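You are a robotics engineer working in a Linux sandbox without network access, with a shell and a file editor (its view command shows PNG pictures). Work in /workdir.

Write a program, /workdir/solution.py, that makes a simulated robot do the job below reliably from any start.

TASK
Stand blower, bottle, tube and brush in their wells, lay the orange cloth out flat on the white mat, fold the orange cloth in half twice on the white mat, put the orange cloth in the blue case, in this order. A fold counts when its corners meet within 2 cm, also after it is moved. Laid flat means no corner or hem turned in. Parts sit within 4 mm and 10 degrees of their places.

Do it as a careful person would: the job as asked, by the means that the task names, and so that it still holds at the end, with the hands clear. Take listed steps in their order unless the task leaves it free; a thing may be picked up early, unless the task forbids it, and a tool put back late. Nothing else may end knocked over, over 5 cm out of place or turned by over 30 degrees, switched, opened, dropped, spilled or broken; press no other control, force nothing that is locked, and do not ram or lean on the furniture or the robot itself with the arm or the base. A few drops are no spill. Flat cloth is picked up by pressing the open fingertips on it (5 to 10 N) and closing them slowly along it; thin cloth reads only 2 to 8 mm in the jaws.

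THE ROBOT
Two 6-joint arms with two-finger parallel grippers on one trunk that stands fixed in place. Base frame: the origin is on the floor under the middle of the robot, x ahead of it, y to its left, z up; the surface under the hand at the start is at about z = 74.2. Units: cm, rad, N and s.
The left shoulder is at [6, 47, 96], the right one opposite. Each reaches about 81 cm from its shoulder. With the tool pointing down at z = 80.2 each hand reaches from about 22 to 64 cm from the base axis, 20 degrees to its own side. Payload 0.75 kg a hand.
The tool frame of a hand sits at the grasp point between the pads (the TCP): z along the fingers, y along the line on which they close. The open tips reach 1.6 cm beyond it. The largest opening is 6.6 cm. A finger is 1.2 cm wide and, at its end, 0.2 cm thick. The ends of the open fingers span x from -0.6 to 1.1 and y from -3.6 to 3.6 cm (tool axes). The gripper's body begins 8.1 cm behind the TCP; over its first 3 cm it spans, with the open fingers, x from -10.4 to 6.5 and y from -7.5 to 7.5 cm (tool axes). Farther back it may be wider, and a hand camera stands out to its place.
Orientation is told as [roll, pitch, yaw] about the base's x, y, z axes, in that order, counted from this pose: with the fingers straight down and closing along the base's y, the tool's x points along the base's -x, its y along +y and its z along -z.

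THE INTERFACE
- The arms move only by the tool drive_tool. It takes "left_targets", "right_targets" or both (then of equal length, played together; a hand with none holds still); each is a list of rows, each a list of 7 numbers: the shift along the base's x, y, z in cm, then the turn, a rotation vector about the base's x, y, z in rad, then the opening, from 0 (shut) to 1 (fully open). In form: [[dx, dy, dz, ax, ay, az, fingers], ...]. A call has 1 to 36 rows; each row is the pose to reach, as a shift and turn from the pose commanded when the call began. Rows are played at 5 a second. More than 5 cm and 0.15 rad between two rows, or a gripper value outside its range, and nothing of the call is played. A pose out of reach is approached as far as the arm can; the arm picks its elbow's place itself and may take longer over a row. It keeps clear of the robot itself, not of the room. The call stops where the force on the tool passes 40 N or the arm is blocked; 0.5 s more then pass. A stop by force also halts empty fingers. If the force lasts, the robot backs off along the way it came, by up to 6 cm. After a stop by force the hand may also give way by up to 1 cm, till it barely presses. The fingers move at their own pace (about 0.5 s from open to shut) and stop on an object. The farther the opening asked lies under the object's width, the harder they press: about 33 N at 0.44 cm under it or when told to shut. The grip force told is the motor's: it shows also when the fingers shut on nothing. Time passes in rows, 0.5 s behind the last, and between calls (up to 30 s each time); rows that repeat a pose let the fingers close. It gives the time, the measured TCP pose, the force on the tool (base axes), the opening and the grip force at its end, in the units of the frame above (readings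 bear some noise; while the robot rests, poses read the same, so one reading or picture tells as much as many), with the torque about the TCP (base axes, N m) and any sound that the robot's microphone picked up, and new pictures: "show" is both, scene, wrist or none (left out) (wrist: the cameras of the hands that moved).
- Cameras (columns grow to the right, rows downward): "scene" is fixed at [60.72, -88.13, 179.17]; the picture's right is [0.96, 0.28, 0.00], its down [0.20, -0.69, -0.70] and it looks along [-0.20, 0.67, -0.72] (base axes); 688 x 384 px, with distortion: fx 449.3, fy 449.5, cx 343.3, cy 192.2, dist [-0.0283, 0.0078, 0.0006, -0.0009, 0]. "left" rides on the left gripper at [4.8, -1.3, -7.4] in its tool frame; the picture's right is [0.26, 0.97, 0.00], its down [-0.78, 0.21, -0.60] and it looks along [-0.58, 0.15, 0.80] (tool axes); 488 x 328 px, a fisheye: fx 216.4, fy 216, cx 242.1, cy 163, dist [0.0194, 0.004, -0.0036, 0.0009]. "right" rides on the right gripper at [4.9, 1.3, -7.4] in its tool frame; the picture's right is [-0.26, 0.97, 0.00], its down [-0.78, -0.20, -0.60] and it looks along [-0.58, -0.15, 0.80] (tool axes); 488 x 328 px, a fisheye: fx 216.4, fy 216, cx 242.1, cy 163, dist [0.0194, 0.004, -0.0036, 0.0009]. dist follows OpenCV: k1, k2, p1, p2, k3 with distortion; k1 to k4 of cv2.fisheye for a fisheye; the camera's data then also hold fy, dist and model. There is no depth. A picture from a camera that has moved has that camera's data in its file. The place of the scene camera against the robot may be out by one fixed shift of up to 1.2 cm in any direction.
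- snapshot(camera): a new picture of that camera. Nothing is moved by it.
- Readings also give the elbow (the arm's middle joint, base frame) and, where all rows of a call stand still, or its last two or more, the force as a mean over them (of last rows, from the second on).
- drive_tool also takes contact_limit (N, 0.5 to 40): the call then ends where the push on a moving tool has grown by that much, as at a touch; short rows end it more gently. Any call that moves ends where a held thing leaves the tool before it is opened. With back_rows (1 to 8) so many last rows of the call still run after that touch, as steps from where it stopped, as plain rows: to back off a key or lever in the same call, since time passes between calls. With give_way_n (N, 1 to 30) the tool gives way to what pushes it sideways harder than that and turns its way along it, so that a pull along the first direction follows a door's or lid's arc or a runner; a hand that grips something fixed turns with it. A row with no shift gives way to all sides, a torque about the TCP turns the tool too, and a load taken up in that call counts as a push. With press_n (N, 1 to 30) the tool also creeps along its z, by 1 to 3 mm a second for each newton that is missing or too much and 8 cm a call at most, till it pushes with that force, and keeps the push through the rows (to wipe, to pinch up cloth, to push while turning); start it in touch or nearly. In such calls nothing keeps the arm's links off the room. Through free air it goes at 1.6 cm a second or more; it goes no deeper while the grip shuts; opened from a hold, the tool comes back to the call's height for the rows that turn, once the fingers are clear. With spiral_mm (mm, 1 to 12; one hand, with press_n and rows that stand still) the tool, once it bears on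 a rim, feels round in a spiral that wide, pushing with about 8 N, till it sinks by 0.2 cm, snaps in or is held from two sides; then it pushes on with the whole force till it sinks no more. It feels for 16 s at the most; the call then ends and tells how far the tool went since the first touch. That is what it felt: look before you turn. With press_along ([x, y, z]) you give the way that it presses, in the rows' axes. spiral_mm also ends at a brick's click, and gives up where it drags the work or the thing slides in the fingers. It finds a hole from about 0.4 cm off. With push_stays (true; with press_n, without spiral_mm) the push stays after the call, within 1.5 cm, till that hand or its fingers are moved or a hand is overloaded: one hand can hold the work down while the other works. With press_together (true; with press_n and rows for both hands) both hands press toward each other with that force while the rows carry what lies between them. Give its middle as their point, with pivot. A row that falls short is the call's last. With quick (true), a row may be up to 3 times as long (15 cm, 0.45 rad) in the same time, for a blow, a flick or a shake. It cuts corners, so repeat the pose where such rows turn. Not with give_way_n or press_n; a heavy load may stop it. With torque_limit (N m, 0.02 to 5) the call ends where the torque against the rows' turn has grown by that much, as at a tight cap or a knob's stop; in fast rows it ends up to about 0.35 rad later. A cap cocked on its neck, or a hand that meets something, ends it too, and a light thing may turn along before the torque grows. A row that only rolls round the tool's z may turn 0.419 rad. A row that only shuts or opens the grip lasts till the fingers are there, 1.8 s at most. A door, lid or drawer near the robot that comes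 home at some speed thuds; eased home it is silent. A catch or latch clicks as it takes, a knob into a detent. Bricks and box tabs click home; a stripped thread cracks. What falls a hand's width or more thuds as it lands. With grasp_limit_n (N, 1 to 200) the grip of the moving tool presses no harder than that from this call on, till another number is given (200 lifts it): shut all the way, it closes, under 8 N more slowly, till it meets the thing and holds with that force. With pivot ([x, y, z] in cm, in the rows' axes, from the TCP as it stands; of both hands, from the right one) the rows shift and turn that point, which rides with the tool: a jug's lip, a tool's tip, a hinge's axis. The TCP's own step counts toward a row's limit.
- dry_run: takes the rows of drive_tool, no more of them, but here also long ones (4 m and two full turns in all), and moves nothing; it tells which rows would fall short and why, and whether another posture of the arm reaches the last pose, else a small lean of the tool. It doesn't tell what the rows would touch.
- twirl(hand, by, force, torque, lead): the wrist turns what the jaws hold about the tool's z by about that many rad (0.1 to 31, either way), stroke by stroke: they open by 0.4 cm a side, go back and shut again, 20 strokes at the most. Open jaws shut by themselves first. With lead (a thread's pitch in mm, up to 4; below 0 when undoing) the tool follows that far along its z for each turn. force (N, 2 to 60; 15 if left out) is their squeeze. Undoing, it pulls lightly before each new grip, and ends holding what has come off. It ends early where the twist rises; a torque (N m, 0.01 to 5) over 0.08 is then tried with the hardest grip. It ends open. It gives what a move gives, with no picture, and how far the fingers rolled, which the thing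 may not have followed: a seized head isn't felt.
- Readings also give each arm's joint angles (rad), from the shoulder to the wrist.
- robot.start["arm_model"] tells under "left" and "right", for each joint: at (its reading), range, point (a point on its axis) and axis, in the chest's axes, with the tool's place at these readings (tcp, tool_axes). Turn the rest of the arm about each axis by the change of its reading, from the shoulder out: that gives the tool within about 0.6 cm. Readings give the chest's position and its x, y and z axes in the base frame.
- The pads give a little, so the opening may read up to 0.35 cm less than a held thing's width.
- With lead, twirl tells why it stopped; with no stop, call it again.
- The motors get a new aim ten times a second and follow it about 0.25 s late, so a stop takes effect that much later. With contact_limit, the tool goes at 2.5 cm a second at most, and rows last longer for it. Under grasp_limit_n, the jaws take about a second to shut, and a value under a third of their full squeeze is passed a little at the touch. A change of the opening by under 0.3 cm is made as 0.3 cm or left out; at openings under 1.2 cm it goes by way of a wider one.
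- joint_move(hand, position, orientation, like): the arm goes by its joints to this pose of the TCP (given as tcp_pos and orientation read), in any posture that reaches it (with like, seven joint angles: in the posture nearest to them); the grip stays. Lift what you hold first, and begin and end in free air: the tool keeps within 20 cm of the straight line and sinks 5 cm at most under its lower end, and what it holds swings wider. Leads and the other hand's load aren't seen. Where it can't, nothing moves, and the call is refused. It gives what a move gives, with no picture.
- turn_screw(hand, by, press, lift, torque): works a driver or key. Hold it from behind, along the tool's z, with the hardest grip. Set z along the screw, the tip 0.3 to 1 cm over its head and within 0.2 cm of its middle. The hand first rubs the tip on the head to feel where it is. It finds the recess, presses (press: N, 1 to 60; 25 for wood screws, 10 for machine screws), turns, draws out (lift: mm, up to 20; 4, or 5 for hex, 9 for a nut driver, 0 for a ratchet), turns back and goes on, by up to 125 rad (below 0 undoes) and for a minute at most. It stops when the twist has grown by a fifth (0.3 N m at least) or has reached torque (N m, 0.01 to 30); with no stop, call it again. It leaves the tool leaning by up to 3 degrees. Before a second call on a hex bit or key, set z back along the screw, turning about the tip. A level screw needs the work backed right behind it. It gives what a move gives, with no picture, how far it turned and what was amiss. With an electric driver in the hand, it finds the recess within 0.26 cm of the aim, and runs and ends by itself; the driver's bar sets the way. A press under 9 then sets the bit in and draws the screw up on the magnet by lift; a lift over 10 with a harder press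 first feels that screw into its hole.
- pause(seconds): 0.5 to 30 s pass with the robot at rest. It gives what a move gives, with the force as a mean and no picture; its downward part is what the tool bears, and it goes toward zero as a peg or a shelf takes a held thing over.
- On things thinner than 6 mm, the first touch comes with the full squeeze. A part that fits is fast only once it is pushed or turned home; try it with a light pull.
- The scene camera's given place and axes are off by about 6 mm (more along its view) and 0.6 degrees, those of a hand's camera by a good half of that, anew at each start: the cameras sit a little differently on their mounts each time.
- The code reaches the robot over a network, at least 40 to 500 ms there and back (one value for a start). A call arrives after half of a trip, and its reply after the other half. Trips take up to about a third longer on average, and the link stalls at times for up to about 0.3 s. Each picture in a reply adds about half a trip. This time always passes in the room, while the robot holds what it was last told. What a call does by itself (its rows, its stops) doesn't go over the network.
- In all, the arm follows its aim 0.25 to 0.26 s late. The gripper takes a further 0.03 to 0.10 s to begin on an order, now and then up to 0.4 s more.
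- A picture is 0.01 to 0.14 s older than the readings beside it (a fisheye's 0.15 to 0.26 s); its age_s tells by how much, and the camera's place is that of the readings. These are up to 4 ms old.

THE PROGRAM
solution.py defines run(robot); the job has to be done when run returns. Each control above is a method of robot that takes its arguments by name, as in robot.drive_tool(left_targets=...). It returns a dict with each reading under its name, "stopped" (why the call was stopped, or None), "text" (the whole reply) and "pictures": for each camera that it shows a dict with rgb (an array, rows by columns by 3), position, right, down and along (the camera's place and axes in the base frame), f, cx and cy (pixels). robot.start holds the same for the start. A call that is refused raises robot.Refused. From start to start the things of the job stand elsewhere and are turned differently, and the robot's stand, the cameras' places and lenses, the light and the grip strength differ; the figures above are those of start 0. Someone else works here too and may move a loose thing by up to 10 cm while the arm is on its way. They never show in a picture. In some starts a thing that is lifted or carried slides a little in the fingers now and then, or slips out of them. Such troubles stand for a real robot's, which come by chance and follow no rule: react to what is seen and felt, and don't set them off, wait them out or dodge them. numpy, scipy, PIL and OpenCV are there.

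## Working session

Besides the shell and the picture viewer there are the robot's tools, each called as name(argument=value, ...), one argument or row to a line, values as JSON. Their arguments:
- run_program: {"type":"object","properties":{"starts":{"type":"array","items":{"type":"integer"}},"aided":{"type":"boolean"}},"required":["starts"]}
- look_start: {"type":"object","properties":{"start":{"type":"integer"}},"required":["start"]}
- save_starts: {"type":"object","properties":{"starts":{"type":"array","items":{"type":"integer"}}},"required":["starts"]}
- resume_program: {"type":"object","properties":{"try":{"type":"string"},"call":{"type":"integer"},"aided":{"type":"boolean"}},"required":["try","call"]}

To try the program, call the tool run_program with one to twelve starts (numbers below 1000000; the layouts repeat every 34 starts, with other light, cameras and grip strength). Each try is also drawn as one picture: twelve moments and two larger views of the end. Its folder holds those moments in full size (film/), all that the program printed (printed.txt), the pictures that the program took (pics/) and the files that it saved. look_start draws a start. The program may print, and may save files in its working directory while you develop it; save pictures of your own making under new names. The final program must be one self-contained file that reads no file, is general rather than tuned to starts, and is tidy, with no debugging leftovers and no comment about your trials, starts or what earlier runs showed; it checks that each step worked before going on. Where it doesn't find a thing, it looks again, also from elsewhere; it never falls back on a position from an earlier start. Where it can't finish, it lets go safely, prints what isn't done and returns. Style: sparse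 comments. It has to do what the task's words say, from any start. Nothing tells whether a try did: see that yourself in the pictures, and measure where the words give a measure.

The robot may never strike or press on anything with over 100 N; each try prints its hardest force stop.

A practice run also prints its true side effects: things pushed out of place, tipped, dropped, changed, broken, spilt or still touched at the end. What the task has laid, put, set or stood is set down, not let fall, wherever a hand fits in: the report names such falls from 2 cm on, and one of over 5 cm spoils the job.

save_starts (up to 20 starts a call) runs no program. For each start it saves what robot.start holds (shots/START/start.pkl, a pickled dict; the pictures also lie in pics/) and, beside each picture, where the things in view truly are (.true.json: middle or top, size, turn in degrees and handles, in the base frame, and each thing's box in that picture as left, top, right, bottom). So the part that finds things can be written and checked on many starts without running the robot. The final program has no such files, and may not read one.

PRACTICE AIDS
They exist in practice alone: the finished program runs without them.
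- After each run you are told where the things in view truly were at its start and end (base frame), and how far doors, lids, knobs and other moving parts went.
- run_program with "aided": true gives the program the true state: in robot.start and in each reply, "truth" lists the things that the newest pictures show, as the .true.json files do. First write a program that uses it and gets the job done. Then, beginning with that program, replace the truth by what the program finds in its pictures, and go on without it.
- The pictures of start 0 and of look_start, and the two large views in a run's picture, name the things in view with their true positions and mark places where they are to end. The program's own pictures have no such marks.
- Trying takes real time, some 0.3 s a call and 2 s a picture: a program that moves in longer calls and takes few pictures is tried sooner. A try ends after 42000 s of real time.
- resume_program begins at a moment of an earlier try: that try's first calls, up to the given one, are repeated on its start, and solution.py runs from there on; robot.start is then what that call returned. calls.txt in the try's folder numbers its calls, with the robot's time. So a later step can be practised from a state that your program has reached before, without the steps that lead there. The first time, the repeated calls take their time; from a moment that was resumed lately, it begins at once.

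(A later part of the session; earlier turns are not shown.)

```bash
cd /workdir; G='^T|FAIL|Error' ./show.sh 248
```

```text
== runs/248_start103
T (1, 1, 0.3, 1.0, 3.6, 1) [0.1 1.9] -> [0.1 1.1] missed missed
T (0, 1, 0.3, 1.0, 3.6, 1) [1.1 0.1] -> [0.1 0.3] [0.28, 0.3] [([-0.05, -0.42, -0.09]), ([-0.76,  1.02, -0.33])]
T (1, 0, 0.3, 1.0, 3.6, 1) [0.1 1.1] -> [0.1 0.9] [0.2, 0.22] [([-0.07, -1.23, -0.35]), ([-0.09,  0.68, -0.19])]
T (1, 1, 0.3, 1.0, 5, 1) [0.1 0.9] -> [0.1 1. ] [0.26, 1.0] [([-0.07,  1.12, -0.34]), ([-0.66, -0.82,  0.74])]
```

```bash
cd /workdir && grep -A16 "STEP second_fold" runs/246_start129/log.txt | grep -E "down|closing|  mid|shut|back|STOP|draw|  pinched  " | sed -E 's/ top [0-9.]* .*$//; s/[0-3]:\([^)]*\) //g; s/ +/ /g' | cut -c1-170; grep -hE "  (pinched  |back|top_)" runs/246_start1{21,24,25,26,27,30,31}/log.txt | sed -E 's/ top [0-9.]* .*$//; s/[0-3]:\([^)]*\) //g; s/ +/ /g; s/ R .*//; s/max [0-9.]+//' | paste - - -; python3 -c "
from PIL import Image
im=Image.open('runs/246_start129/sheet.png'); print(im.size); im.save('v/a.png')"
```

```text
 down [ 0.12 0.03 -3.7 74.82 7.1 ]
 closing None [(0.33, 7.5)]
 pinched max 29.8 [6.6, 0.33] R (-6.9 -5.0 0.7) L (-8.5 8.4 16.1)
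 mid max 29.3 [5.61, 0.33] R (-7.0 -4.8 2.3) L (-6.2 1.0 2.3)
 shut max 28.5 [0.3, 0.33] R (-7.0 -4.8 2.4) L (-8.1 4.5 0.7)
 back max 25.3 [0.3, 0.33] R (-13.2 -4.5 3.5) L (-17.0 5.0 3.2)
STOP 551 stopped in row 9 (left hand): the arm was blocked (hand on the other arm); the commanded pose is now the measured one
 draw stopped in row 9 (left hand): the arm was blocked (hand on the other arm); the commanded pose is now the measured one [0.27, 0.3]
STOP 552 stopped in row 5 (left hand): the arm was blocked (arm near the other arm); the commanded pose is now the measured one
 down [-0.05 0.05 -3.65 74.81 9.1 ]
 closing None [(0.3, 3.7)]
 pinched max 29.8 [6.6, 0.3] R (-7.1 -5.2 0.8) L (-8.2 7.9 15.8)
 mid max 29.4 [5.61, 0.3] R (-7.2 -4.9 2.3) L (-6.2 1.2 2.1)
 shut max 28.9 [0.27, 0.3] R (-7.2 -4.9 2.3) L (-7.9 4.2 1.0)
 back max 24.8 [0.24, 0.33] R (-13.1 -3.9 3.3) L (-17.2 5.8 2.9)
STOP 737 stopped in row 9 (left hand): the arm was blocked (hand on the other arm); the commanded pose is now the measured one
 draw stopped in row 9 (left hand): the arm was blocked (hand on the other arm); the commanded pose is now the measured one [0.24, 0.3]
 down [ 0.04 0.09 -3.72 74.75 8.2 ]
 closing None [(0.21, 20.7)]
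 pinched max 29.9 [6.6, 0.21] R (-6.7 -5.3 0.8) L (-8.6 8.0 15.8)
 mid max 29.0 [5.49, 0.21] R (-6.8 -5.0 2.4) L (-6.2 0.8 2.3)
 shut max 29.0 [0.27, 0.21] R (-6.8 -5.1 2.4) L (-8.1 4.7 0.8)
 back max 26.1 [0.24, 0.24] R (-13.1 -4.9 3.3) L (-17.0 5.1 3.0)
STOP 910 stopped in row 9 (left hand): the arm was blocked (hand on the other arm); the commanded pose is now the measured one
 draw stopped in row 9 (left hand): the arm was blocked (hand on the other arm); the commanded pose is now the measured one [0.24, 0.21]
STOP 911 stopped in row 3 (left hand): the force on the tool passed its limit at 49 N (the readings are from after the stop) (hand on the other arm); the commanded pose i
 pinched  [6.59, 0.7]	 back  [0.27, 0.19]	 top_  [0.27, 0.19]
 pinched  [6.6, 0.28]	 back  [0.28, 0.24]	 top_  [0.28, 0.24]
 pinched  [6.59, 0.74]	 back  [0.25, 0.15]	 top_  [0.25, 0.15]
 pinched  [6.6, 0.68]	 back  [0.25, 0.15]	 top_  [0.25, 0.15]
 pinched  [6.59, 0.19]	 back  [0.23, 0.19]	 top_  [0.23, 0.19]
 pinched  [6.59, 0.48]	 back  [0.23, 0.19]	 top_  [0.23, 0.19]
 pinched  [6.6, 0.16]	 back  [0.25, 0.16]	 top_  [0.25, 0.16]
 pinched  [6.6, 0.76]	 back  [0.25, 0.16]	 top_  [0.25, 0.16]
 pinched  [6.58, 0.41]	 back  [0.24, 0.29]	 top_  [0.24, 0.29]
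(1560, 630)
```

View /workdir/v/a.png

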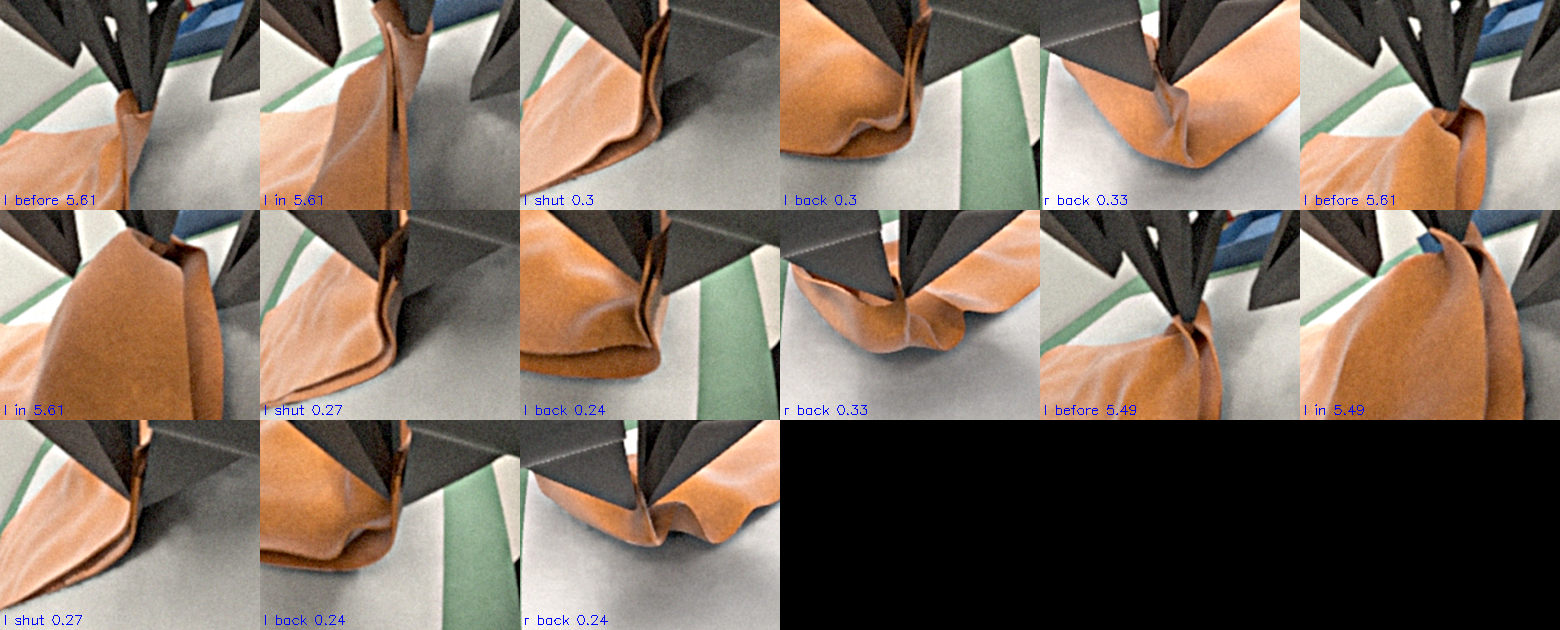

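```bash
cd /workdir && awk '/^SEEN/{n=$2} /^lay|^drape|^haul/{a=$1" "$2" "$3} /closing/{if(n>=12)printf "%s %s %s| ", n,a,$0}' runs/246_start122/log.txt | sed -E 's/ +closing None//g; s/, [0-9.]+\)//g; s/[(]//g'; python3 notes.py 8 195 24 246_122:12-35
```

```text
12 lay 2 1 [0.33, 0.23]| 13 lay 2 1 [0.33, 0.23]| 14 lay 2 1 [0.23, 0.2]| 15 lay 2 1 [0.23, 0.2]| 16 lay 2 1 [0.2, 1.49]| 17 lay 2 1 [0.23, 0.23]| 18 lay 2 1 [0.43, 0.2]| 19 lay 2 1 [0.4, 1.58]| 20 lay 2 1 [0.86, 0.2]| 21 lay 3 2 [0.49, 1.58]| 22 lay 3 2 [0.43, 1.12]| 23 lay 3 2 [0.43, 1.22]| 24 lay 2 1 [0.26, 0.43]| 25 lay 3 2 [0.23, 0.96]| 26 lay 2 1 [0.23, 0.2]| 27 lay 2 1 [0.2, 0.2]| 28 lay 2 1 [0.2, 0.23]| 29 lay 3 0 [0.23, 0.3]| 30 lay 1 2 [0.23, 0.23]| 31 lay 0 1 [0.23, 0.33]| 32 lay 1 0 [0.3, 0.26]| 33 lay 2 0 [0.36, 0.17]| 34 lay 5 1 [0.86, 0.99]| 35 lay 3 1 [0.23, 0.0]| 
```

View /workdir/v/a.png

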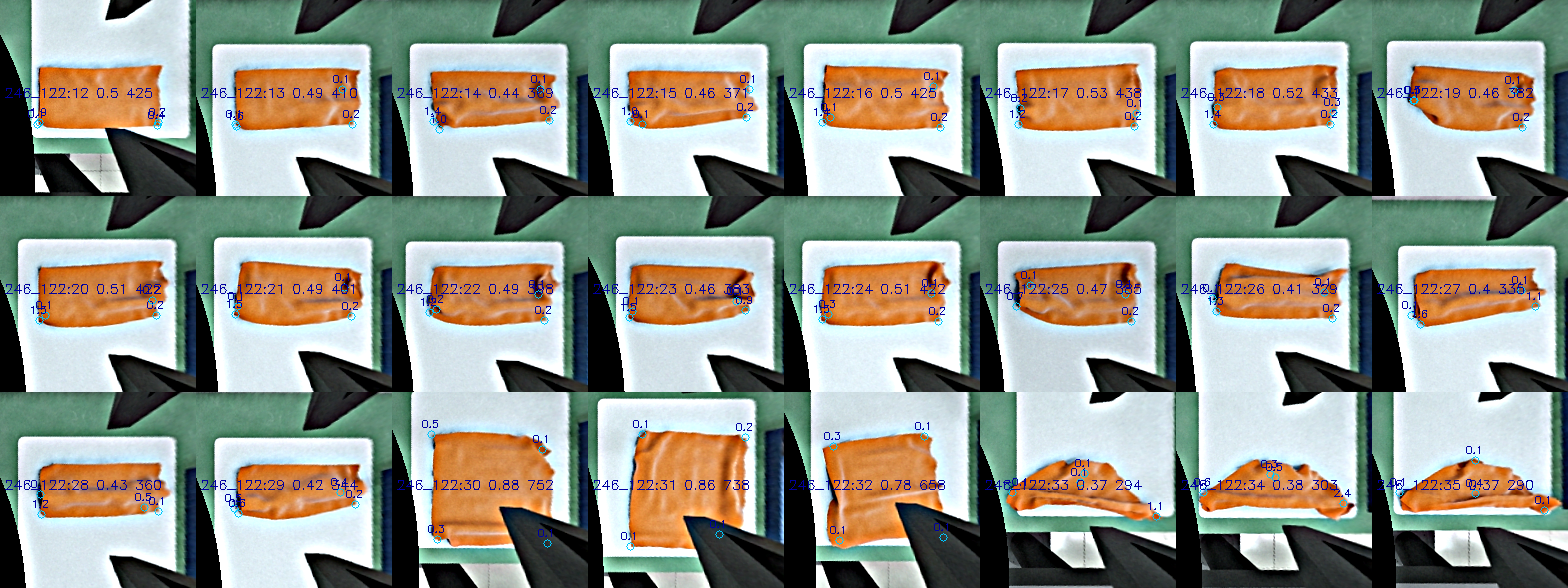

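```bash
cd /workdir && cat > p1.py <<'E'
from ed import *
f='src/g_fold.py'
cut(f,'        along((first, 17, 0), (end - 20','        self.release(dict','''        end = end + V.get("more", 0) * way  #D
        along((first, 17, 0), (end - V["path"][0][0] * way, 17, 1), rest=4)
        along(*[(end - back * way, z, 1) for back, z in V["path"]])
''')
sub(f,'for arm, grip in grips.items()}, step=1.5, **options)','for arm, grip in grips.items()}, step=V.get("step", 1.5), **options)')
open('fold1.py','w').write('''def run(robot):
    V.update(popq()); log('SEEN 0 VARIANT',V); e=Exp(robot,'/workdir/runs/%s/packed'%V['state'])
    def body(c):
        c.cloth_at=c.mat.centre; c.wary=False
        o=c.see_cloth(); rel(c,'T flat')
        for k in V.get('pre',[]): getattr(c,k)(o); o=c.see_cloth(); rel(c,'T '+k); log('T',o.area,o.sides(),*o.dents())
        c.first_fold(o); rel(c,'T half')
    record(e.c,robot,body)
''')
E
python3 p1.py; ./build.sh fold1.py; python3 - <<'E'
import json
old=[[20,17],[18.4,14],[14,11],[4,4],[0,1.1]]; new=[[28,15.5],[18,11.5],[12,9],[4,4],[0,1.1]]
json.dump([dict(state='139_start120',path=old),dict(state='139_start120',path=new,more=9),dict(state='246_start123',path=new,more=6),dict(state='246_start123',path=old)],open('queue.json','w'))
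E
```

```text
(no output)
```

resume_program(
  try="139_start120",
  call=442,
  aided=true,
)

```text
start 120: the program ran to its end; ended at 780 s after 16 calls; force stops 0; side effects: none; picture: runs/249_start120/film.png
truly, at the start (base frame, cm): black air blower middle [43.0, 38.0, 79.4], turned 105.0 degrees; white spray bottle middle [55.1, 36.8, 79.1], turned 38.0 degrees; yellow swab tube middle [45.3, 46.8, 78.2], turned 92.0 degrees; red keyboard brush middle [37.6, 35.6, 78.6], turned -68.0 degrees; orange cloth middle [25.6, 47.8, 76.0], its own corners [[22.5, 44.8, 74.1], [29.2, 38.8, 74.1], [20.9, 43.3, 77.3], [30.2, 59.4, 74.1]], 21% lying open; white mat top [38.5, 11.0, 74.2], turned -90.0 degrees; blue case top [32.0, -22.5, 74.4], turned -90.0 degrees; blue case middle [35.2, -22.5, 75.5], turned -90.0 degrees
truly, at the end (base frame, cm): black air blower middle [46.5, -14.6, 79.8], turned 39.0 degrees; white spray bottle middle [46.7, -20.7, 79.5], turned -25.0 degrees; yellow swab tube middle [46.5, -26.1, 78.6], turned 27.0 degrees; red keyboard brush middle [46.6, -31.1, 79.0], turned -93.0 degrees; orange cloth middle [35.1, 14.5, 74.6], its own corners [[29.0, 29.2, 74.3], [28.0, 29.3, 74.3], [28.1, -0.2, 75.5], [28.9, 0.2, 74.9]], 50% lying open; white mat top [38.5, 11.0, 74.2], turned -90.0 degrees; blue case top [32.0, -22.5, 74.4], turned -90.0 degrees; blue case middle [35.2, -22.5, 75.5], turned -90.0 degrees
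```

resume_program(
  try="139_start120",
  call=442,
  aided=true,
)

```text
start 120: the program ran to its end; ended at 781 s after 16 calls; force stops 0; side effects: none; picture: runs/250_start120/film.png
truly, at the start (base frame, cm): black air blower middle [43.0, 38.0, 79.4], turned 105.0 degrees; white spray bottle middle [55.1, 36.8, 79.1], turned 38.0 degrees; yellow swab tube middle [45.3, 46.8, 78.2], turned 92.0 degrees; red keyboard brush middle [37.6, 35.6, 78.6], turned -68.0 degrees; orange cloth middle [25.6, 47.8, 76.0], its own corners [[22.5, 44.8, 74.1], [29.2, 38.8, 74.1], [20.9, 43.3, 77.3], [30.2, 59.4, 74.1]], 21% lying open; white mat top [38.5, 11.0, 74.2], turned -90.0 degrees; blue case top [32.0, -22.5, 74.4], turned -90.0 degrees; blue case middle [35.2, -22.5, 75.5], turned -90.0 degrees
truly, at the end (base frame, cm): black air blower middle [46.5, -14.6, 79.8], turned 39.0 degrees; white spray bottle middle [46.7, -20.7, 79.5], turned -25.0 degrees; yellow swab tube middle [46.5, -26.1, 78.6], turned 27.0 degrees; red keyboard brush middle [46.6, -31.1, 79.0], turned -93.0 degrees; orange cloth middle [44.5, 14.6, 74.5], its own corners [[37.9, 29.2, 74.3], [37.2, 29.1, 74.3], [38.0, -0.2, 75.4], [38.7, -0.1, 75.0]], 50% lying open; white mat top [38.5, 11.0, 74.2], turned -90.0 degrees; blue case top [32.0, -22.5, 74.4], turned -90.0 degrees; blue case middle [35.2, -22.5, 75.5], turned -90.0 degrees
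```

resume_program(
  try="246_start123",
  call=433,
  aided=true,
)

```text
start 123: the program ran to its end; ended at 785 s after 13 calls; force stops 0; side effects: none; picture: runs/251_start123/film.png
truly, at the start (base frame, cm): black air blower middle [61.5, 33.7, 79.4], turned 133.0 degrees; white spray bottle middle [49.8, 50.3, 79.1], turned 11.0 degrees; yellow swab tube middle [67.4, 51.4, 78.2], turned -104.0 degrees; red keyboard brush middle [46.3, 30.7, 78.6], turned -72.0 degrees; orange cloth middle [31.7, 43.4, 76.2], its own corners [[27.8, 40.1, 74.1], [35.9, 35.2, 74.1], [26.0, 38.7, 76.8], [36.1, 55.6, 74.1]], 20% lying open; white mat top [43.5, 6.0, 74.2], turned -90.0 degrees; blue case top [37.0, -27.5, 74.4], turned -90.0 degrees; blue case middle [40.2, -27.5, 75.5], turned -90.0 degrees
truly, at the end (base frame, cm): black air blower middle [51.7, -19.4, 79.8], turned 48.0 degrees; white spray bottle middle [51.5, -25.8, 79.5], turned -66.0 degrees; yellow swab tube middle [51.5, -31.2, 78.6], turned -160.0 degrees; red keyboard brush middle [51.5, -36.2, 79.0], turned -92.0 degrees; orange cloth middle [45.5, 9.0, 74.5], its own corners [[38.8, -5.7, 74.4], [38.3, 23.6, 74.3], [38.8, 24.1, 74.3], [39.2, -5.5, 74.3]], 49% lying open; white mat top [43.5, 6.0, 74.2], turned -90.0 degrees; blue case top [37.0, -27.5, 74.4], turned -90.0 degrees; blue case middle [40.2, -27.5, 75.5], turned -90.0 degrees
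```

resume_program(
  try="246_start123",
  call=433,
  aided=true,
)

```text
start 123: the program ran to its end; ended at 789 s after 17 calls; force stops 0; side effects: none; picture: runs/252_start123/film.png
truly, at the start (base frame, cm): black air blower middle [61.5, 33.7, 79.4], turned 133.0 degrees; white spray bottle middle [49.8, 50.3, 79.1], turned 11.0 degrees; yellow swab tube middle [67.4, 51.4, 78.2], turned -104.0 degrees; red keyboard brush middle [46.3, 30.7, 78.6], turned -72.0 degrees; orange cloth middle [31.7, 43.4, 76.2], its own corners [[27.8, 40.1, 74.1], [35.9, 35.2, 74.1], [26.0, 38.7, 76.8], [36.1, 55.6, 74.1]], 20% lying open; white mat top [43.5, 6.0, 74.2], turned -90.0 degrees; blue case top [37.0, -27.5, 74.4], turned -90.0 degrees; blue case middle [40.2, -27.5, 75.5], turned -90.0 degrees
truly, at the end (base frame, cm): black air blower middle [51.7, -19.4, 79.8], turned 48.0 degrees; white spray bottle middle [51.5, -25.8, 79.5], turned -66.0 degrees; yellow swab tube middle [51.5, -31.2, 78.6], turned -160.0 degrees; red keyboard brush middle [51.5, -36.2, 79.0], turned -92.0 degrees; orange cloth middle [39.3, 9.1, 74.4], its own corners [[32.5, -5.5, 74.3], [32.2, 23.7, 74.3], [32.8, 24.2, 74.3], [34.2, -3.9, 74.3]], 52% lying open; white mat top [43.5, 6.0, 74.2], turned -90.0 degrees; blue case top [37.0, -27.5, 74.4], turned -90.0 degrees; blue case middle [40.2, -27.5, 75.5], turned -90.0 degrees
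```

```bash
cd /workdir; G='^T|FAIL|Error|STOP' ./show.sh 249 250 251 252
```

```text
== runs/249_start120
T flat mid [40.39  8.99] 0:(13.0 14.8 0.9) 1:(-14.6 14.1 0.1) 2:(-13.4 -15.3 0.8) 3:(14.9 -13.7 0.1) pairs [27.62 29.43 28.35 28.57 40.04 40.54] [] top 75.6
T half mid [28.52 14.54] 0:(0.5 14.6 0.1) 1:(-0.5 14.7 0.1) 2:(-0.4 -14.8 1.3) 3:(0.4 -14.4 0.7) pairs [ 1.   29.52  1.08 29.01 29.44 29.12] [] top 76.0
== runs/250_start120
T flat mid [40.39  8.99] 0:(13.0 14.8 0.9) 1:(-14.6 14.1 0.1) 2:(-13.4 -15.3 0.8) 3:(14.9 -13.7 0.1) pairs [27.62 29.43 28.35 28.57 40.04 40.54] [] top 75.6
T half mid [37.97 14.41] 0:(-0.1 14.7 0.1) 1:(-0.8 14.6 0.1) 2:(0.0 -14.7 1.2) 3:(0.8 -14.6 0.8) pairs [ 0.71 29.33  0.81 29.32 29.42 29.25] [] top 76.1
== runs/251_start123
T flat mid [45.99  5.64] 0:(-14.3 -15.2 0.1) 1:(-14.3 14.2 0.1) 2:(13.9 14.3 1.7) 3:(14.7 -13.4 1.8) pairs [29.3  28.25 27.71 29.11 40.84 40.  ] [] top 76.0
T half mid [38.47  9.11] 0:(0.0 -14.8 0.2) 1:(-0.5 14.5 0.1) 2:(0.0 15.0 0.1) 3:(0.4 -14.6 0.1) pairs [29.3   0.71 29.6   0.46 29.8  29.11] [] top 75.4
== runs/252_start123
T flat mid [45.99  5.64] 0:(-14.3 -15.2 0.1) 1:(-14.3 14.2 0.1) 2:(13.9 14.3 1.7) 3:(14.7 -13.4 1.8) pairs [29.3  28.25 27.71 29.11 40.84 40.  ] [] top 76.0
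T half mid [32.62  9.61] 0:(-0.4 -15.1 0.1) 1:(-0.7 14.1 0.1) 2:(-0.1 14.6 0.1) 3:(1.3 -13.5 0.1) pairs [29.2   0.78 28.13  2.33 29.7  27.67] [] top 75.4
```

```bash
cd /workdir && cat t30.py; cat half.py; cat > p1.py <<'E'
from ed import *
f='src/g_fold.py'
cut(f,'        end = end + V.get("more"','        self.release(dict','''        along((first, 17, 0), (end - 28 * way, 17, 1), rest=4)
        # a shallow descent drags the hems, so that no corner gets tucked under
        along(*[(end - back * way, z, 1) for back, z in ((28, 15.5), (18, 11.5), (12, 9), (4, 4), (0, 1.1))])
''')
sub(f,'step=V.get("step", 1.5)','step=1.5')
sub(f,'self.mat.point(self.hem_line() + 7.3, 3.3)','self.mat.point(max(STAND_X + 26.5 - self.mat.centre[0], -2.5), 3.3)')
cut(f,'    def hem_line(','    def off_place(','')
sub(f,'''        grips = {arm: Grip(arm.tip, self.mat.yaw + (1 - arm.side) * np.pi / 2, 3.5, lean=-0.5 * arm.side * across) for arm in self.arms}
''','''        lean = 0.5 + 0.037 * max(11.4 - span, 0)
        grips = {arm: Grip(arm.tip, self.mat.yaw + (1 - arm.side) * np.pi / 2, 3.5, lean=-lean * arm.side * across) for arm in self.arms}
''')
sub(f,'''        tell(self, "back"); held_log''','''        if "bend" in V: bend(self, grips, way, across)  #D
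        log("  span", span)  #D
        tell(self, "back"); held_log''')
E
python3 p1.py; grep -hE "^  shut" runs/246_*/log.txt | sed -E 's/.* R \(\S+ (\S+) .* L \(\S+ (\S+) .*/\2 \1/' | awk '{printf "%.1f ", $1-$2}'
```

```text
import lib
from lib import *
for n in ('tell','near','wide','held_log','rel','snap'): setattr(lib,n,lambda *a,**k:None)
lib.log=lambda *a:None
class Fake(Outline):
    def __init__(s,m,yaw,a,b):
        s.centre=np.r_[m,MAT_Z]; s.Q=s.centre+np.array([[-a,-b,0],[a,-b,0],[a,b,0],[-a,b,0]])/2@rot(UP*yaw).T
    def quad(s): return s.Q
    corners=quad
    def is_folded(s,n): return s.sides().max()<20
    def depth(s,P): return np.min([cross(unit(b-a),P-a) for a,b in zip(s.Q,np.roll(s.Q,-1,0))],0)
    def moved_in(s,v): return False
def stand(p):
    B=p[0]+HAND_BALLS[:,:3]@p[1].T; return (np.hypot(np.maximum(B[:,0]-STAND_X,0),np.maximum(B[:,2]-STAND_Z,0))-HAND_BALLS[:,3]).min()
def mock(mx,my):
    c=restore(Job,None,'runs/116_start87/packed'); d=np.r_[mx,my,0]-at_height(c.mat.centre,0.)
    c.mat.centre=c.mat.centre+d; c.case=Case(*(c.case.place+[*d[:2],0,0])); c.stats={}; B=c.obstacles()+[*d,0]; c.obstacles=lambda *a:B
    def setq(a,q):
        j=np.array(c.reading[a.name+'_joint angles']); j[JOINTS]=q; c.reading[a.name+'_joint angles']=j
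    def follow(paths,grips=None,rest=1,**k):
        who=[f.name for f in traceback.extract_stack()[-6:-1] if f.name not in('move','go','trace','draw','<module>')][-1]
        for i in range(len(next(iter(paths.values())))):
            for a,p in paths.items():
                q0=a.q; q=a.rows([p[i]],[0])[1]; setq(a,q)
                st=dict(miss=-norm(a.pose[0]-p[i][0]),jump=-np.abs(q-q0).max(),q4=q[4],stand=stand(a.pose),items=hand_gap(a.pose,3,c.obstacles()),reach=EASY_REACH-a.reach(a.pose),roll=3.14-abs(q[5]))
                for n,v in st.items(): c.stats[n]=min(c.stats.get(n,(99,)),(round(float(v),2),a.name[0]+'.'+who))
            c.stats['arms']=min(c.stats.get('arms',(99,)),(round(float(arms_gap({a:a.pose for a in c.arms})),1),who))
    c.follow=follow; c.call=lambda *a,**k:{'stopped':None}; c.look=lambda a:None; c.land=lambda *a:None; c.scene=lambda:None
    def bear(rows,*a,**k): follow({a:[(a.pose[0]+s,a.pose[1]) for s,_ in r] for a,r in rows.items()})
    c.bear_down=bear; c.corner_near=lambda a,p,*x:p
    c.reading['left_opening']=c.reading['right_opening']=.5
    return c
Case.guess=staticmethod(lambda *a:None)
if __name__=='__main__':
  for mx,my in ((38.5,6),(38.5,11),(43.5,6),(48.5,1)):
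    c=mock(mx,my); print('MAT',mx,my,c.case.centre)
    def do(f,o):
        c.park(*c.arms); c.cloth_views(o.centre,32)
        c.stats={}; c.outline=o; c.cloth_at=o.centre
        try: f(o); print('  ',f.__name__,c.cloth_at[:2].round(1),*[f'{k}={v[0]}({v[1]})' for k,v in c.stats.items() if v[0]<dict(miss=-.1,jump=-.3,q4=.2,stand=2,items=3,reach=-.5,roll=.25,arms=1)[k]])
        except Trouble as e: print('  ',f.__name__,'FAIL',e,[f.name for f in traceback.extract_tb(e.__traceback__)])
    do(c.turn,Fake(c.mat.point(c.hem_line()+7.3,3.2)[:2],0,14.6,29.6))
    do(c.slide,Fake(c.cloth_at[:2],0,29.6,14.6))
    m=c.cloth_at[:2]
    for d,yaw in (((1.5,0),.13),((-1.5,0),-.12),((0,1.5),.13),((0,1.5),-.12),((0,-1.5),-.12),((0,0),0)): do(c.second_fold,Fake(m+d,yaw,29.6,14.6))
    o=Fake(c.cloth_at[:2],0,14.6,14.6)
    if norm(c.off_place(o))>1.2: do(c.slide,o)
    for m,yaw in ((c.cloth_at[:2],0),((43,4),.15),((47.5,4.2),-.15),((48.7,3),.15)): do(c.stow,Fake(m,yaw,14.6,14.6))
ROUNDS=7
def run(robot):
    V.update(popq()); log('SEEN 0 VARIANT',V); e=Exp(robot,'/workdir/runs/%s/packed'%V['state'])
    def body(c):
        c.cloth_at=c.mat.point(-4,3); c.creased=True; c.pack_cloth(); c.park(*c.arms); log('DONE')
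    record(e.c,robot,body)
10.3 10.0 10.7 9.8 10.5 10.7 9.3 9.1 9.8 10.2 10.7 10.1 
```

```bash
cd /workdir && wc -l src/*.py && cat build.sh && cat src/g_fold.py
```

```text
   672 src/a_core.py
    86 src/b_survey.py
   227 src/c_things.py
   502 src/d_items.py
   143 src/e_outline.py
   468 src/f_cloth.py
   227 src/g_fold.py
    79 src/h_job.py
    15 src/z_run.py
  2419 total
#!/bin/bash
# usage: build.sh [experiment.py]
cd /workdir
if [ -n "$1" ]; then cat src/[a-y]_*.py dev.py "$1" > solution.py; else cat src/[a-z]_*.py | grep -v "#D$" > solution.py; fi
cat src/[a-y]_*.py dev.py > lib.py
python3 -c "import ast;ast.parse(open('solution.py').read())"


# ---------------------------------------------------------------- folding the cloth and putting it away

class Folded:
    """Places on a folded cloth, told from its near right corner: to the left, ahead and up."""

    def __init__(self, outline):
        self.near_right, self.far_right, self.far_left, self.near_left = outline.corners()
        self.across = unit(self.near_left - self.near_right)
        self.way = np.cross(self.across, UP)
        self.yaw = bearing(self.way)

    def point(self, left, ahead, z=0.0):
        return self.near_right + left * self.across + ahead * self.way + z * UP


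class Folder(Spreader):
    def __init__(self, robot):
        super().__init__(robot)
        self.creased = False

    def first_fold(self, outline):
        """The cloth is hung from its middle line and laid down, which lines the halves up by itself."""
        near_right, far_right, far_left, near_left = outline.quad()
        middles = (near_left + far_left) / 2, (near_right + far_right) / 2
        across, way = unit(middles[0] - middles[1]), self.mat.R[:, 0]
        grips = {arm: Grip(middle - 2 * arm.side * across, bearing(across) - arm.side * np.pi / 2, 4.0) for arm, middle in zip(self.arms, middles)}
        self.hover(grips)
        self.pinch(grips)
        self.cloth_at = self.mat.point(max(STAND_X + 26.5 - self.mat.centre[0], -2.5), 3.3)
        first, end = (self.left.tip + self.right.tip) / 2, self.cloth_at + 6 * way
        offsets = {arm: 0.98 * at_height(arm.tip - first, 0.0) for arm in grips}
        turn = wrap(bearing(way) + np.pi / 2 - bearing(across))

        def along(*places, **options):
            self.draw({arm: [(at_height(point, MAT_Z + z) + rot(UP * share * turn) @ offsets[arm], grip.closing + share * turn)
                             for point, z, share in places] for arm, grip in grips.items()}, step=1.5, **options)

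        along((first, 17, 0), (end - 28 * way, 17, 1), rest=4)
        # a shallow descent drags the hems, so that no corner gets tucked under
        along(*[(end - back * way, z, 1) for back, z in ((28, 15.5), (18, 11.5), (12, 9), (4, 4), (0, 1.1))])
        self.release(dict.fromkeys(grips, 4 * way))
        self.creased, self.misses = False, 0

    def crease(self, outline):
        """Both hands stroke the first fold flat, from its middle to its ends."""
        near_right, far_right, far_left, _ = outline.quad()
        middle, across = (far_right + far_left) / 2 + 0.8 * unit(near_right - far_right), unit(far_left - far_right)
        grips = {arm: Grip(middle + 3 * arm.side * across, bearing(across) - arm.side * np.pi / 2, 0.0, lean=-0.6 * arm.side * across)
                 for arm in self.arms}
        self.hover(grips)
        self.touch_down(grips, 6)
        self.bear_down({arm: [(run * arm.side * across, 0.0) for run in np.linspace(0.8, 11, 14)] for arm in grips}, 6)
        tell(self, "HALF")  #D
        self.lift_off(grips)
        self.creased = True

    def off_place(self, outline):
        """The shift that brings a half or a quarter to where both hands can work on it, clear of the wells."""
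        if outline.is_folded(2):
            return np.clip(outline.centre, (44, -1, MAT_Z), (47.5, 3, MAT_Z)) - outline.centre
        return (min(self.mat.centre[0] + 9, 48.5), max(self.mat.centre[1] - 7, 2), MAT_Z) - outline.centre

    def turn(self, outline):
        """Turns the half till its fold lies along the right side."""
        axis = heading(outline.long_bearing())
        turn, aside = -1.025 * bearing(axis) * UP, np.sign(bearing(axis)) * np.cross(axis, UP)
        shift = (max(self.mat.centre[0] - 10, 41), max(self.mat.centre[1] - 4, 3), MAT_Z) - outline.centre
        self.shove({arm: [outline.centre + share * (shift + (0, y, 0)) + arm.side * rot(share * turn) @ ((radius + share) * axis + lead * aside)
                          for share in np.linspace(0, 1, 20)] for arm in self.arms}
                   for y, (radius, lead) in itertools.product((0, 2, -2, 4), ((11, 5), (9.5, 3.5))))

    def slide(self, outline):
        """Draws the cloth into place by its leading part."""
        shift = self.off_place(outline)
        ahead = outline.centre + np.outer(np.linspace(8, 0, 9), unit(shift))
        self.shove({arm: np.linspace(point, point + shift, min(int(norm(shift) / 0.6) + 3, 30))}
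                   for point in ahead[outline.depth(ahead) > 2] for arm in self.arms)

    def corner_near(self, arm, point, outward, within):
        """The cloth's outermost corner about this point, as a hand at work sees it."""
        view, grid = self.look(arm), Grid(point, within, 0.08)
        cloth = grid.xy[ndimage.binary_opening(is_orange(grid.draw(view, view.colours(), MAT_Z + 0.2)), iterations=2)]
        if not len(cloth):
            raise Lost("the cloth's corner is not in sight")
        reach = cloth @ outward[:2]
        return at_height(cloth[reach > reach.max() - 0.3].mean(0), MAT_Z) + 0.2 * outward

    def shut_from_above(self, arm, pose_for, opening):
        """Shuts the hand while the lower finger keeps its place; pose_for gives a pose for its height and the opening."""
        poses = [pose_for(0.8 - 0.5 * share, share * opening) for share in np.linspace(1, 0, 7)[1:]]
        self.follow({arm: poses}, {arm: 0.0}, rest=3, grasp_limit_n=200)

    def take_end(self, half):
        """The right hand lifts the closed corner of the near end. There the left one gets a finger under both layers
        and runs it along to the loose corners."""
        def under(along, depth, z=0.3, opening=5.5, askew=0.0):
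            return left.on_lower_finger(half.point(along, depth, z), half.yaw - 0.35 - 0.25 * askew, 0.8 + 0.05 * askew, opening, 0.7 * askew)

        left, right = self.arms
        grip = Grip(half.point(1.4, 0.8), half.yaw + np.pi, 3.6, 1.8 * half.way, 0.6 * half.across, -0.06)
        self.hover({right: grip}, {left: under(16, 0, 4)})
        self.pinch({right: grip}, press=5, squeeze=200, within=0.45)
        tell(self, "pinched")  #D
        high, low = (right.hand(at_height(right.tip, MAT_Z) + shift, grip.closing, grip.lean)
                     for shift in (4.4 * UP + 0.8 * half.across + 0.3 * half.way, 2.2 * UP))
        self.move({right: [high], left: [under(3.5, -2, 5, askew=1)]}, {left: 5.5 / FULL_OPEN}, step=1.5)
        near(self, "before", left)  #D
        self.go(left, under(2.5, -0.5, 1.0, askew=1), under(2.0, 2.8, askew=1), step=0.8)
        near(self, "in", left)  #D
        self.go(left, under(6.0, 2.3, askew=0.7), step=0.8)
        self.move({right: [low], left: [under(norm(half.near_left - half.near_right) - 5.5, 1.9)]}, step=0.6, rest=2)
        tell(self, "mid")  #D
        along = (self.corner_near(left, half.near_left, unit(half.across - half.way), 4) - half.near_right) @ half.across - 1.7
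        self.go(left, under(along, 1.9), step=0.6)
        self.shut_from_above(left, lambda z, opening: under(along, 1.9, z, opening), 5.5)
        tell(self, "shut"); near(self, "shut", left); log("  along", along)  #D

    def drag_for(self, half, grip):
        """How far to draw the half back and aside, so that the right hand gets to the far end and keeps clear of the wells."""
        def merit(drag):
            poses = [self.right.hand(half.far_right + drag + (x, 2.5, 1.5), grip.closing, grip.lean) for x in (-5, 0)]
            gap = min(hand_gap(pose, grip.width, self.obstacles()) for pose in poses)
            return min(gap, 3) - 8 * max(np.arccos(-poses[1][1][2, 2]) - 0.75, 0) - 0.1 * norm(drag - (-7.7, 1.7, 0))

        return max((np.array([-back, aside, 0]) for back in np.arange(3, half.near_right[0] - 22.5) for aside in range(7)), key=merit)

    def second_fold(self, outline):
        """The near end is drawn back till both hands reach the far one, and is laid on that."""
        def carry(places, **options):
            self.draw({arm: [(middle + arm.side * span / 2 * line, grip.closing) for middle, line in places] for arm, grip in grips.items()},
                      leans={arm: grip.lean for arm, grip in grips.items()}, **options)

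        half, (way, across, _) = Folded(outline), self.mat.R.T
        self.take_end(half)
        span, first = (self.left.tip - self.right.tip) @ half.across, at_height((self.left.tip + self.right.tip) / 2, MAT_Z)
        lean = 0.5 + 0.037 * max(11.4 - span, 0)
        grips = {arm: Grip(arm.tip, self.mat.yaw + (1 - arm.side) * np.pi / 2, 3.5, lean=-lean * arm.side * across) for arm in self.arms}
        drag = self.drag_for(half, grips[self.right])
        self.move({arm: [arm.hand(middle + arm.side * span / 2 * across + 3 * UP, grips[arm].closing, lean) for middle in (first, first + drag)]
                   for arm, lean in zip(self.arms, (-0.25 * across - 0.15 * way, 0.6 * across))}, step=1.5)
        if "bend" in V: bend(self, grips, way, across)  #D
        log("  span", span)  #D
        tell(self, "back"); held_log(self); near(self, "back", self.left); near(self, "back", self.right)  #D
        carry([(first + drag + run * way + z * UP, across) for run, z in ((5, 7.5), (9, 8.5), (13, 8))], step=1.2)
        tell(self, "top_")  #D
        far_left, far_right = (self.corner_near(arm, corner + drag - 1.2 * way, unit(way + arm.side * across), 5)
                               for arm, corner in zip(self.arms, (half.far_left, half.far_right)))
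        log("  seen", self.mat.local(far_left), self.mat.local(far_right))  #D
        across = unit(far_left - far_right)
        way = np.cross(across, UP)
        last, line = far_left - (1.8 + span / 2) * across - 3.5 * way, across - 0.4 / span * way
        self.cloth_at = last - 3.5 * way
        carry([(last - 0.4 * way + 3.3 * UP, line), (last + 1.7 * UP, line)], step=1.0)
        tell(self, "down_")  #D
        self.shed(grips, {arm: last + arm.side * span / 2 * line + 1.7 * UP for arm in grips}, way, 3)
        tell(self, "FOLDED")  #D
        self.misses = 0

    def shed(self, grips, points, way, sweep):
        """The front finger opens and lets the held hem fall forward, then the rear one slides out over it."""
        def paths(stages):
            return {arm: [arm.on_rear_finger(points[arm] + run * way + 0.65 * min(run, 1) * UP, grip.closing, grip.lean, share * grip.width, way)
                          for run, share in stages] for arm, grip in grips.items()}

        shares = np.linspace(0.2, 1, 5)
        self.follow(paths([(0, share) for share in shares]), {arm: grip.width / FULL_OPEN for arm, grip in grips.items()}, grasp_limit_n=200)
        self.follow(paths([(share * sweep, 1) for share in shares]))
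        self.lift_off(grips)

    def in_case(self, outline):
        return np.abs(self.case.local(outline.points)[:, :2]).max() < Case.HALF

    def take_spine(self, quarter):
        """The left hand holds the cloth down while the right one works a finger in under the second fold."""
        def under(along, depth, z, opening=4.0):
            return right.on_lower_finger(quarter.point(along, depth, z), max(quarter.yaw, 0) + 0.2, 0.85, opening)

        left, right = self.arms
        pin = {left: Grip(quarter.point(8, 10), quarter.yaw + np.pi / 4, 0.0, lean=-0.5 * quarter.across)}
        track = np.array([(1, -0.4), (11, 1.2), (7.3, 2.2)])
        self.hover(pin, {right: under(*track[0], 4)})
        self.touch_down(pin, 5)
        self.go(right, under(*track[0], 2.5), grip=4.0 / FULL_OPEN)
        self.go(right, under(*track[0], 0.5), step=1)
        self.land([right], 2)
        near(self, "down", right)  #D
        for start, end in zip(track, track[1:]):
            z = right.tip[2] + 2.0 * right.slope - MAT_Z
            places = np.linspace(start, end, int(norm(end - start) / 0.6) + 2)[1:]
            self.follow({right: [under(*place, z) for place in places]}, press_n=2, press_along=[0, 0, -1])
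            tell(self, "slid"); near(self, "slid", right)  #D
        self.shut_from_above(right, lambda z, opening: under(*track[-1], z, opening), 4.0)
        tell(self, "spine"); near(self, "shut", right)  #D
        whole = right.opening > 0.33
        if not whole:
            self.go(right, under(*track[-1], 0.4, 3.0), grip=3.0 / FULL_OPEN, step=0.4)
            self.go(right, under(track[-1, 0], -2, 0.6, 3.0), under(track[-1, 0], -3, 6, 3.0), step=0.8)
        self.lift_off(pin)
        self.park(left)
        if not whole:
            self.misses += 1
            raise Lost("a layer has stayed on the mat")

    def stow(self, outline):
        """The cloth is drawn round by its fold, like a trailer, and in over the case's wall."""
        def tow(places, step):
            poses = [arm.on_lower_finger(self.case.point(x, y, Case.FLOOR + z), self.case.yaw + yaw, pitch, 0.0) for x, y, z, yaw, pitch in places]
            if self.go(arm, *poses, step=step) or arm.opening < 0.04:
                raise Lost("the cloth has slipped")

        arm = self.right
        self.take_spine(Folded(outline))
        rough = Case.guess(self.scene(), self.mat)
        log("  case off", rough and rough.place - self.case.place)  #D
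        if rough and norm(rough.centre - self.case.centre) > 2:
            self.place_case(rough)
        x, y = self.case.local(arm.tip)[:2]
        tow([(x - 4, y - 1, 2, 0.5, 0.6), (0.9 * x - 5.5, y - 5, 3, 1.0, 0.3), (0.5 * x - 5, y - 11, 4, 1.5, 0.2), (-1, 15, 7.5, 1.52, 0.2)], 1.2)
        tell(self, "turned"); wide(self, "turned", arm)  #D
        self.cloth_at = self.case.point(0, 0, Case.FLOOR)
        tow([(0.8, y, z, 1.52, 0) for y, z in ((7, 7.5), (3.5, 5.5), (-1.5, 3), (-3.5, 1))], 1.1)
        tell(self, "in")  #D
        last = self.case.point(0.8, -3.5, Case.FLOOR + 1)
        self.shed({arm: Grip(last, arm.closing, 3.0)}, {arm: last}, -self.case.R[:, 1], 2)
        tell(self, "STOWED")  #D
```

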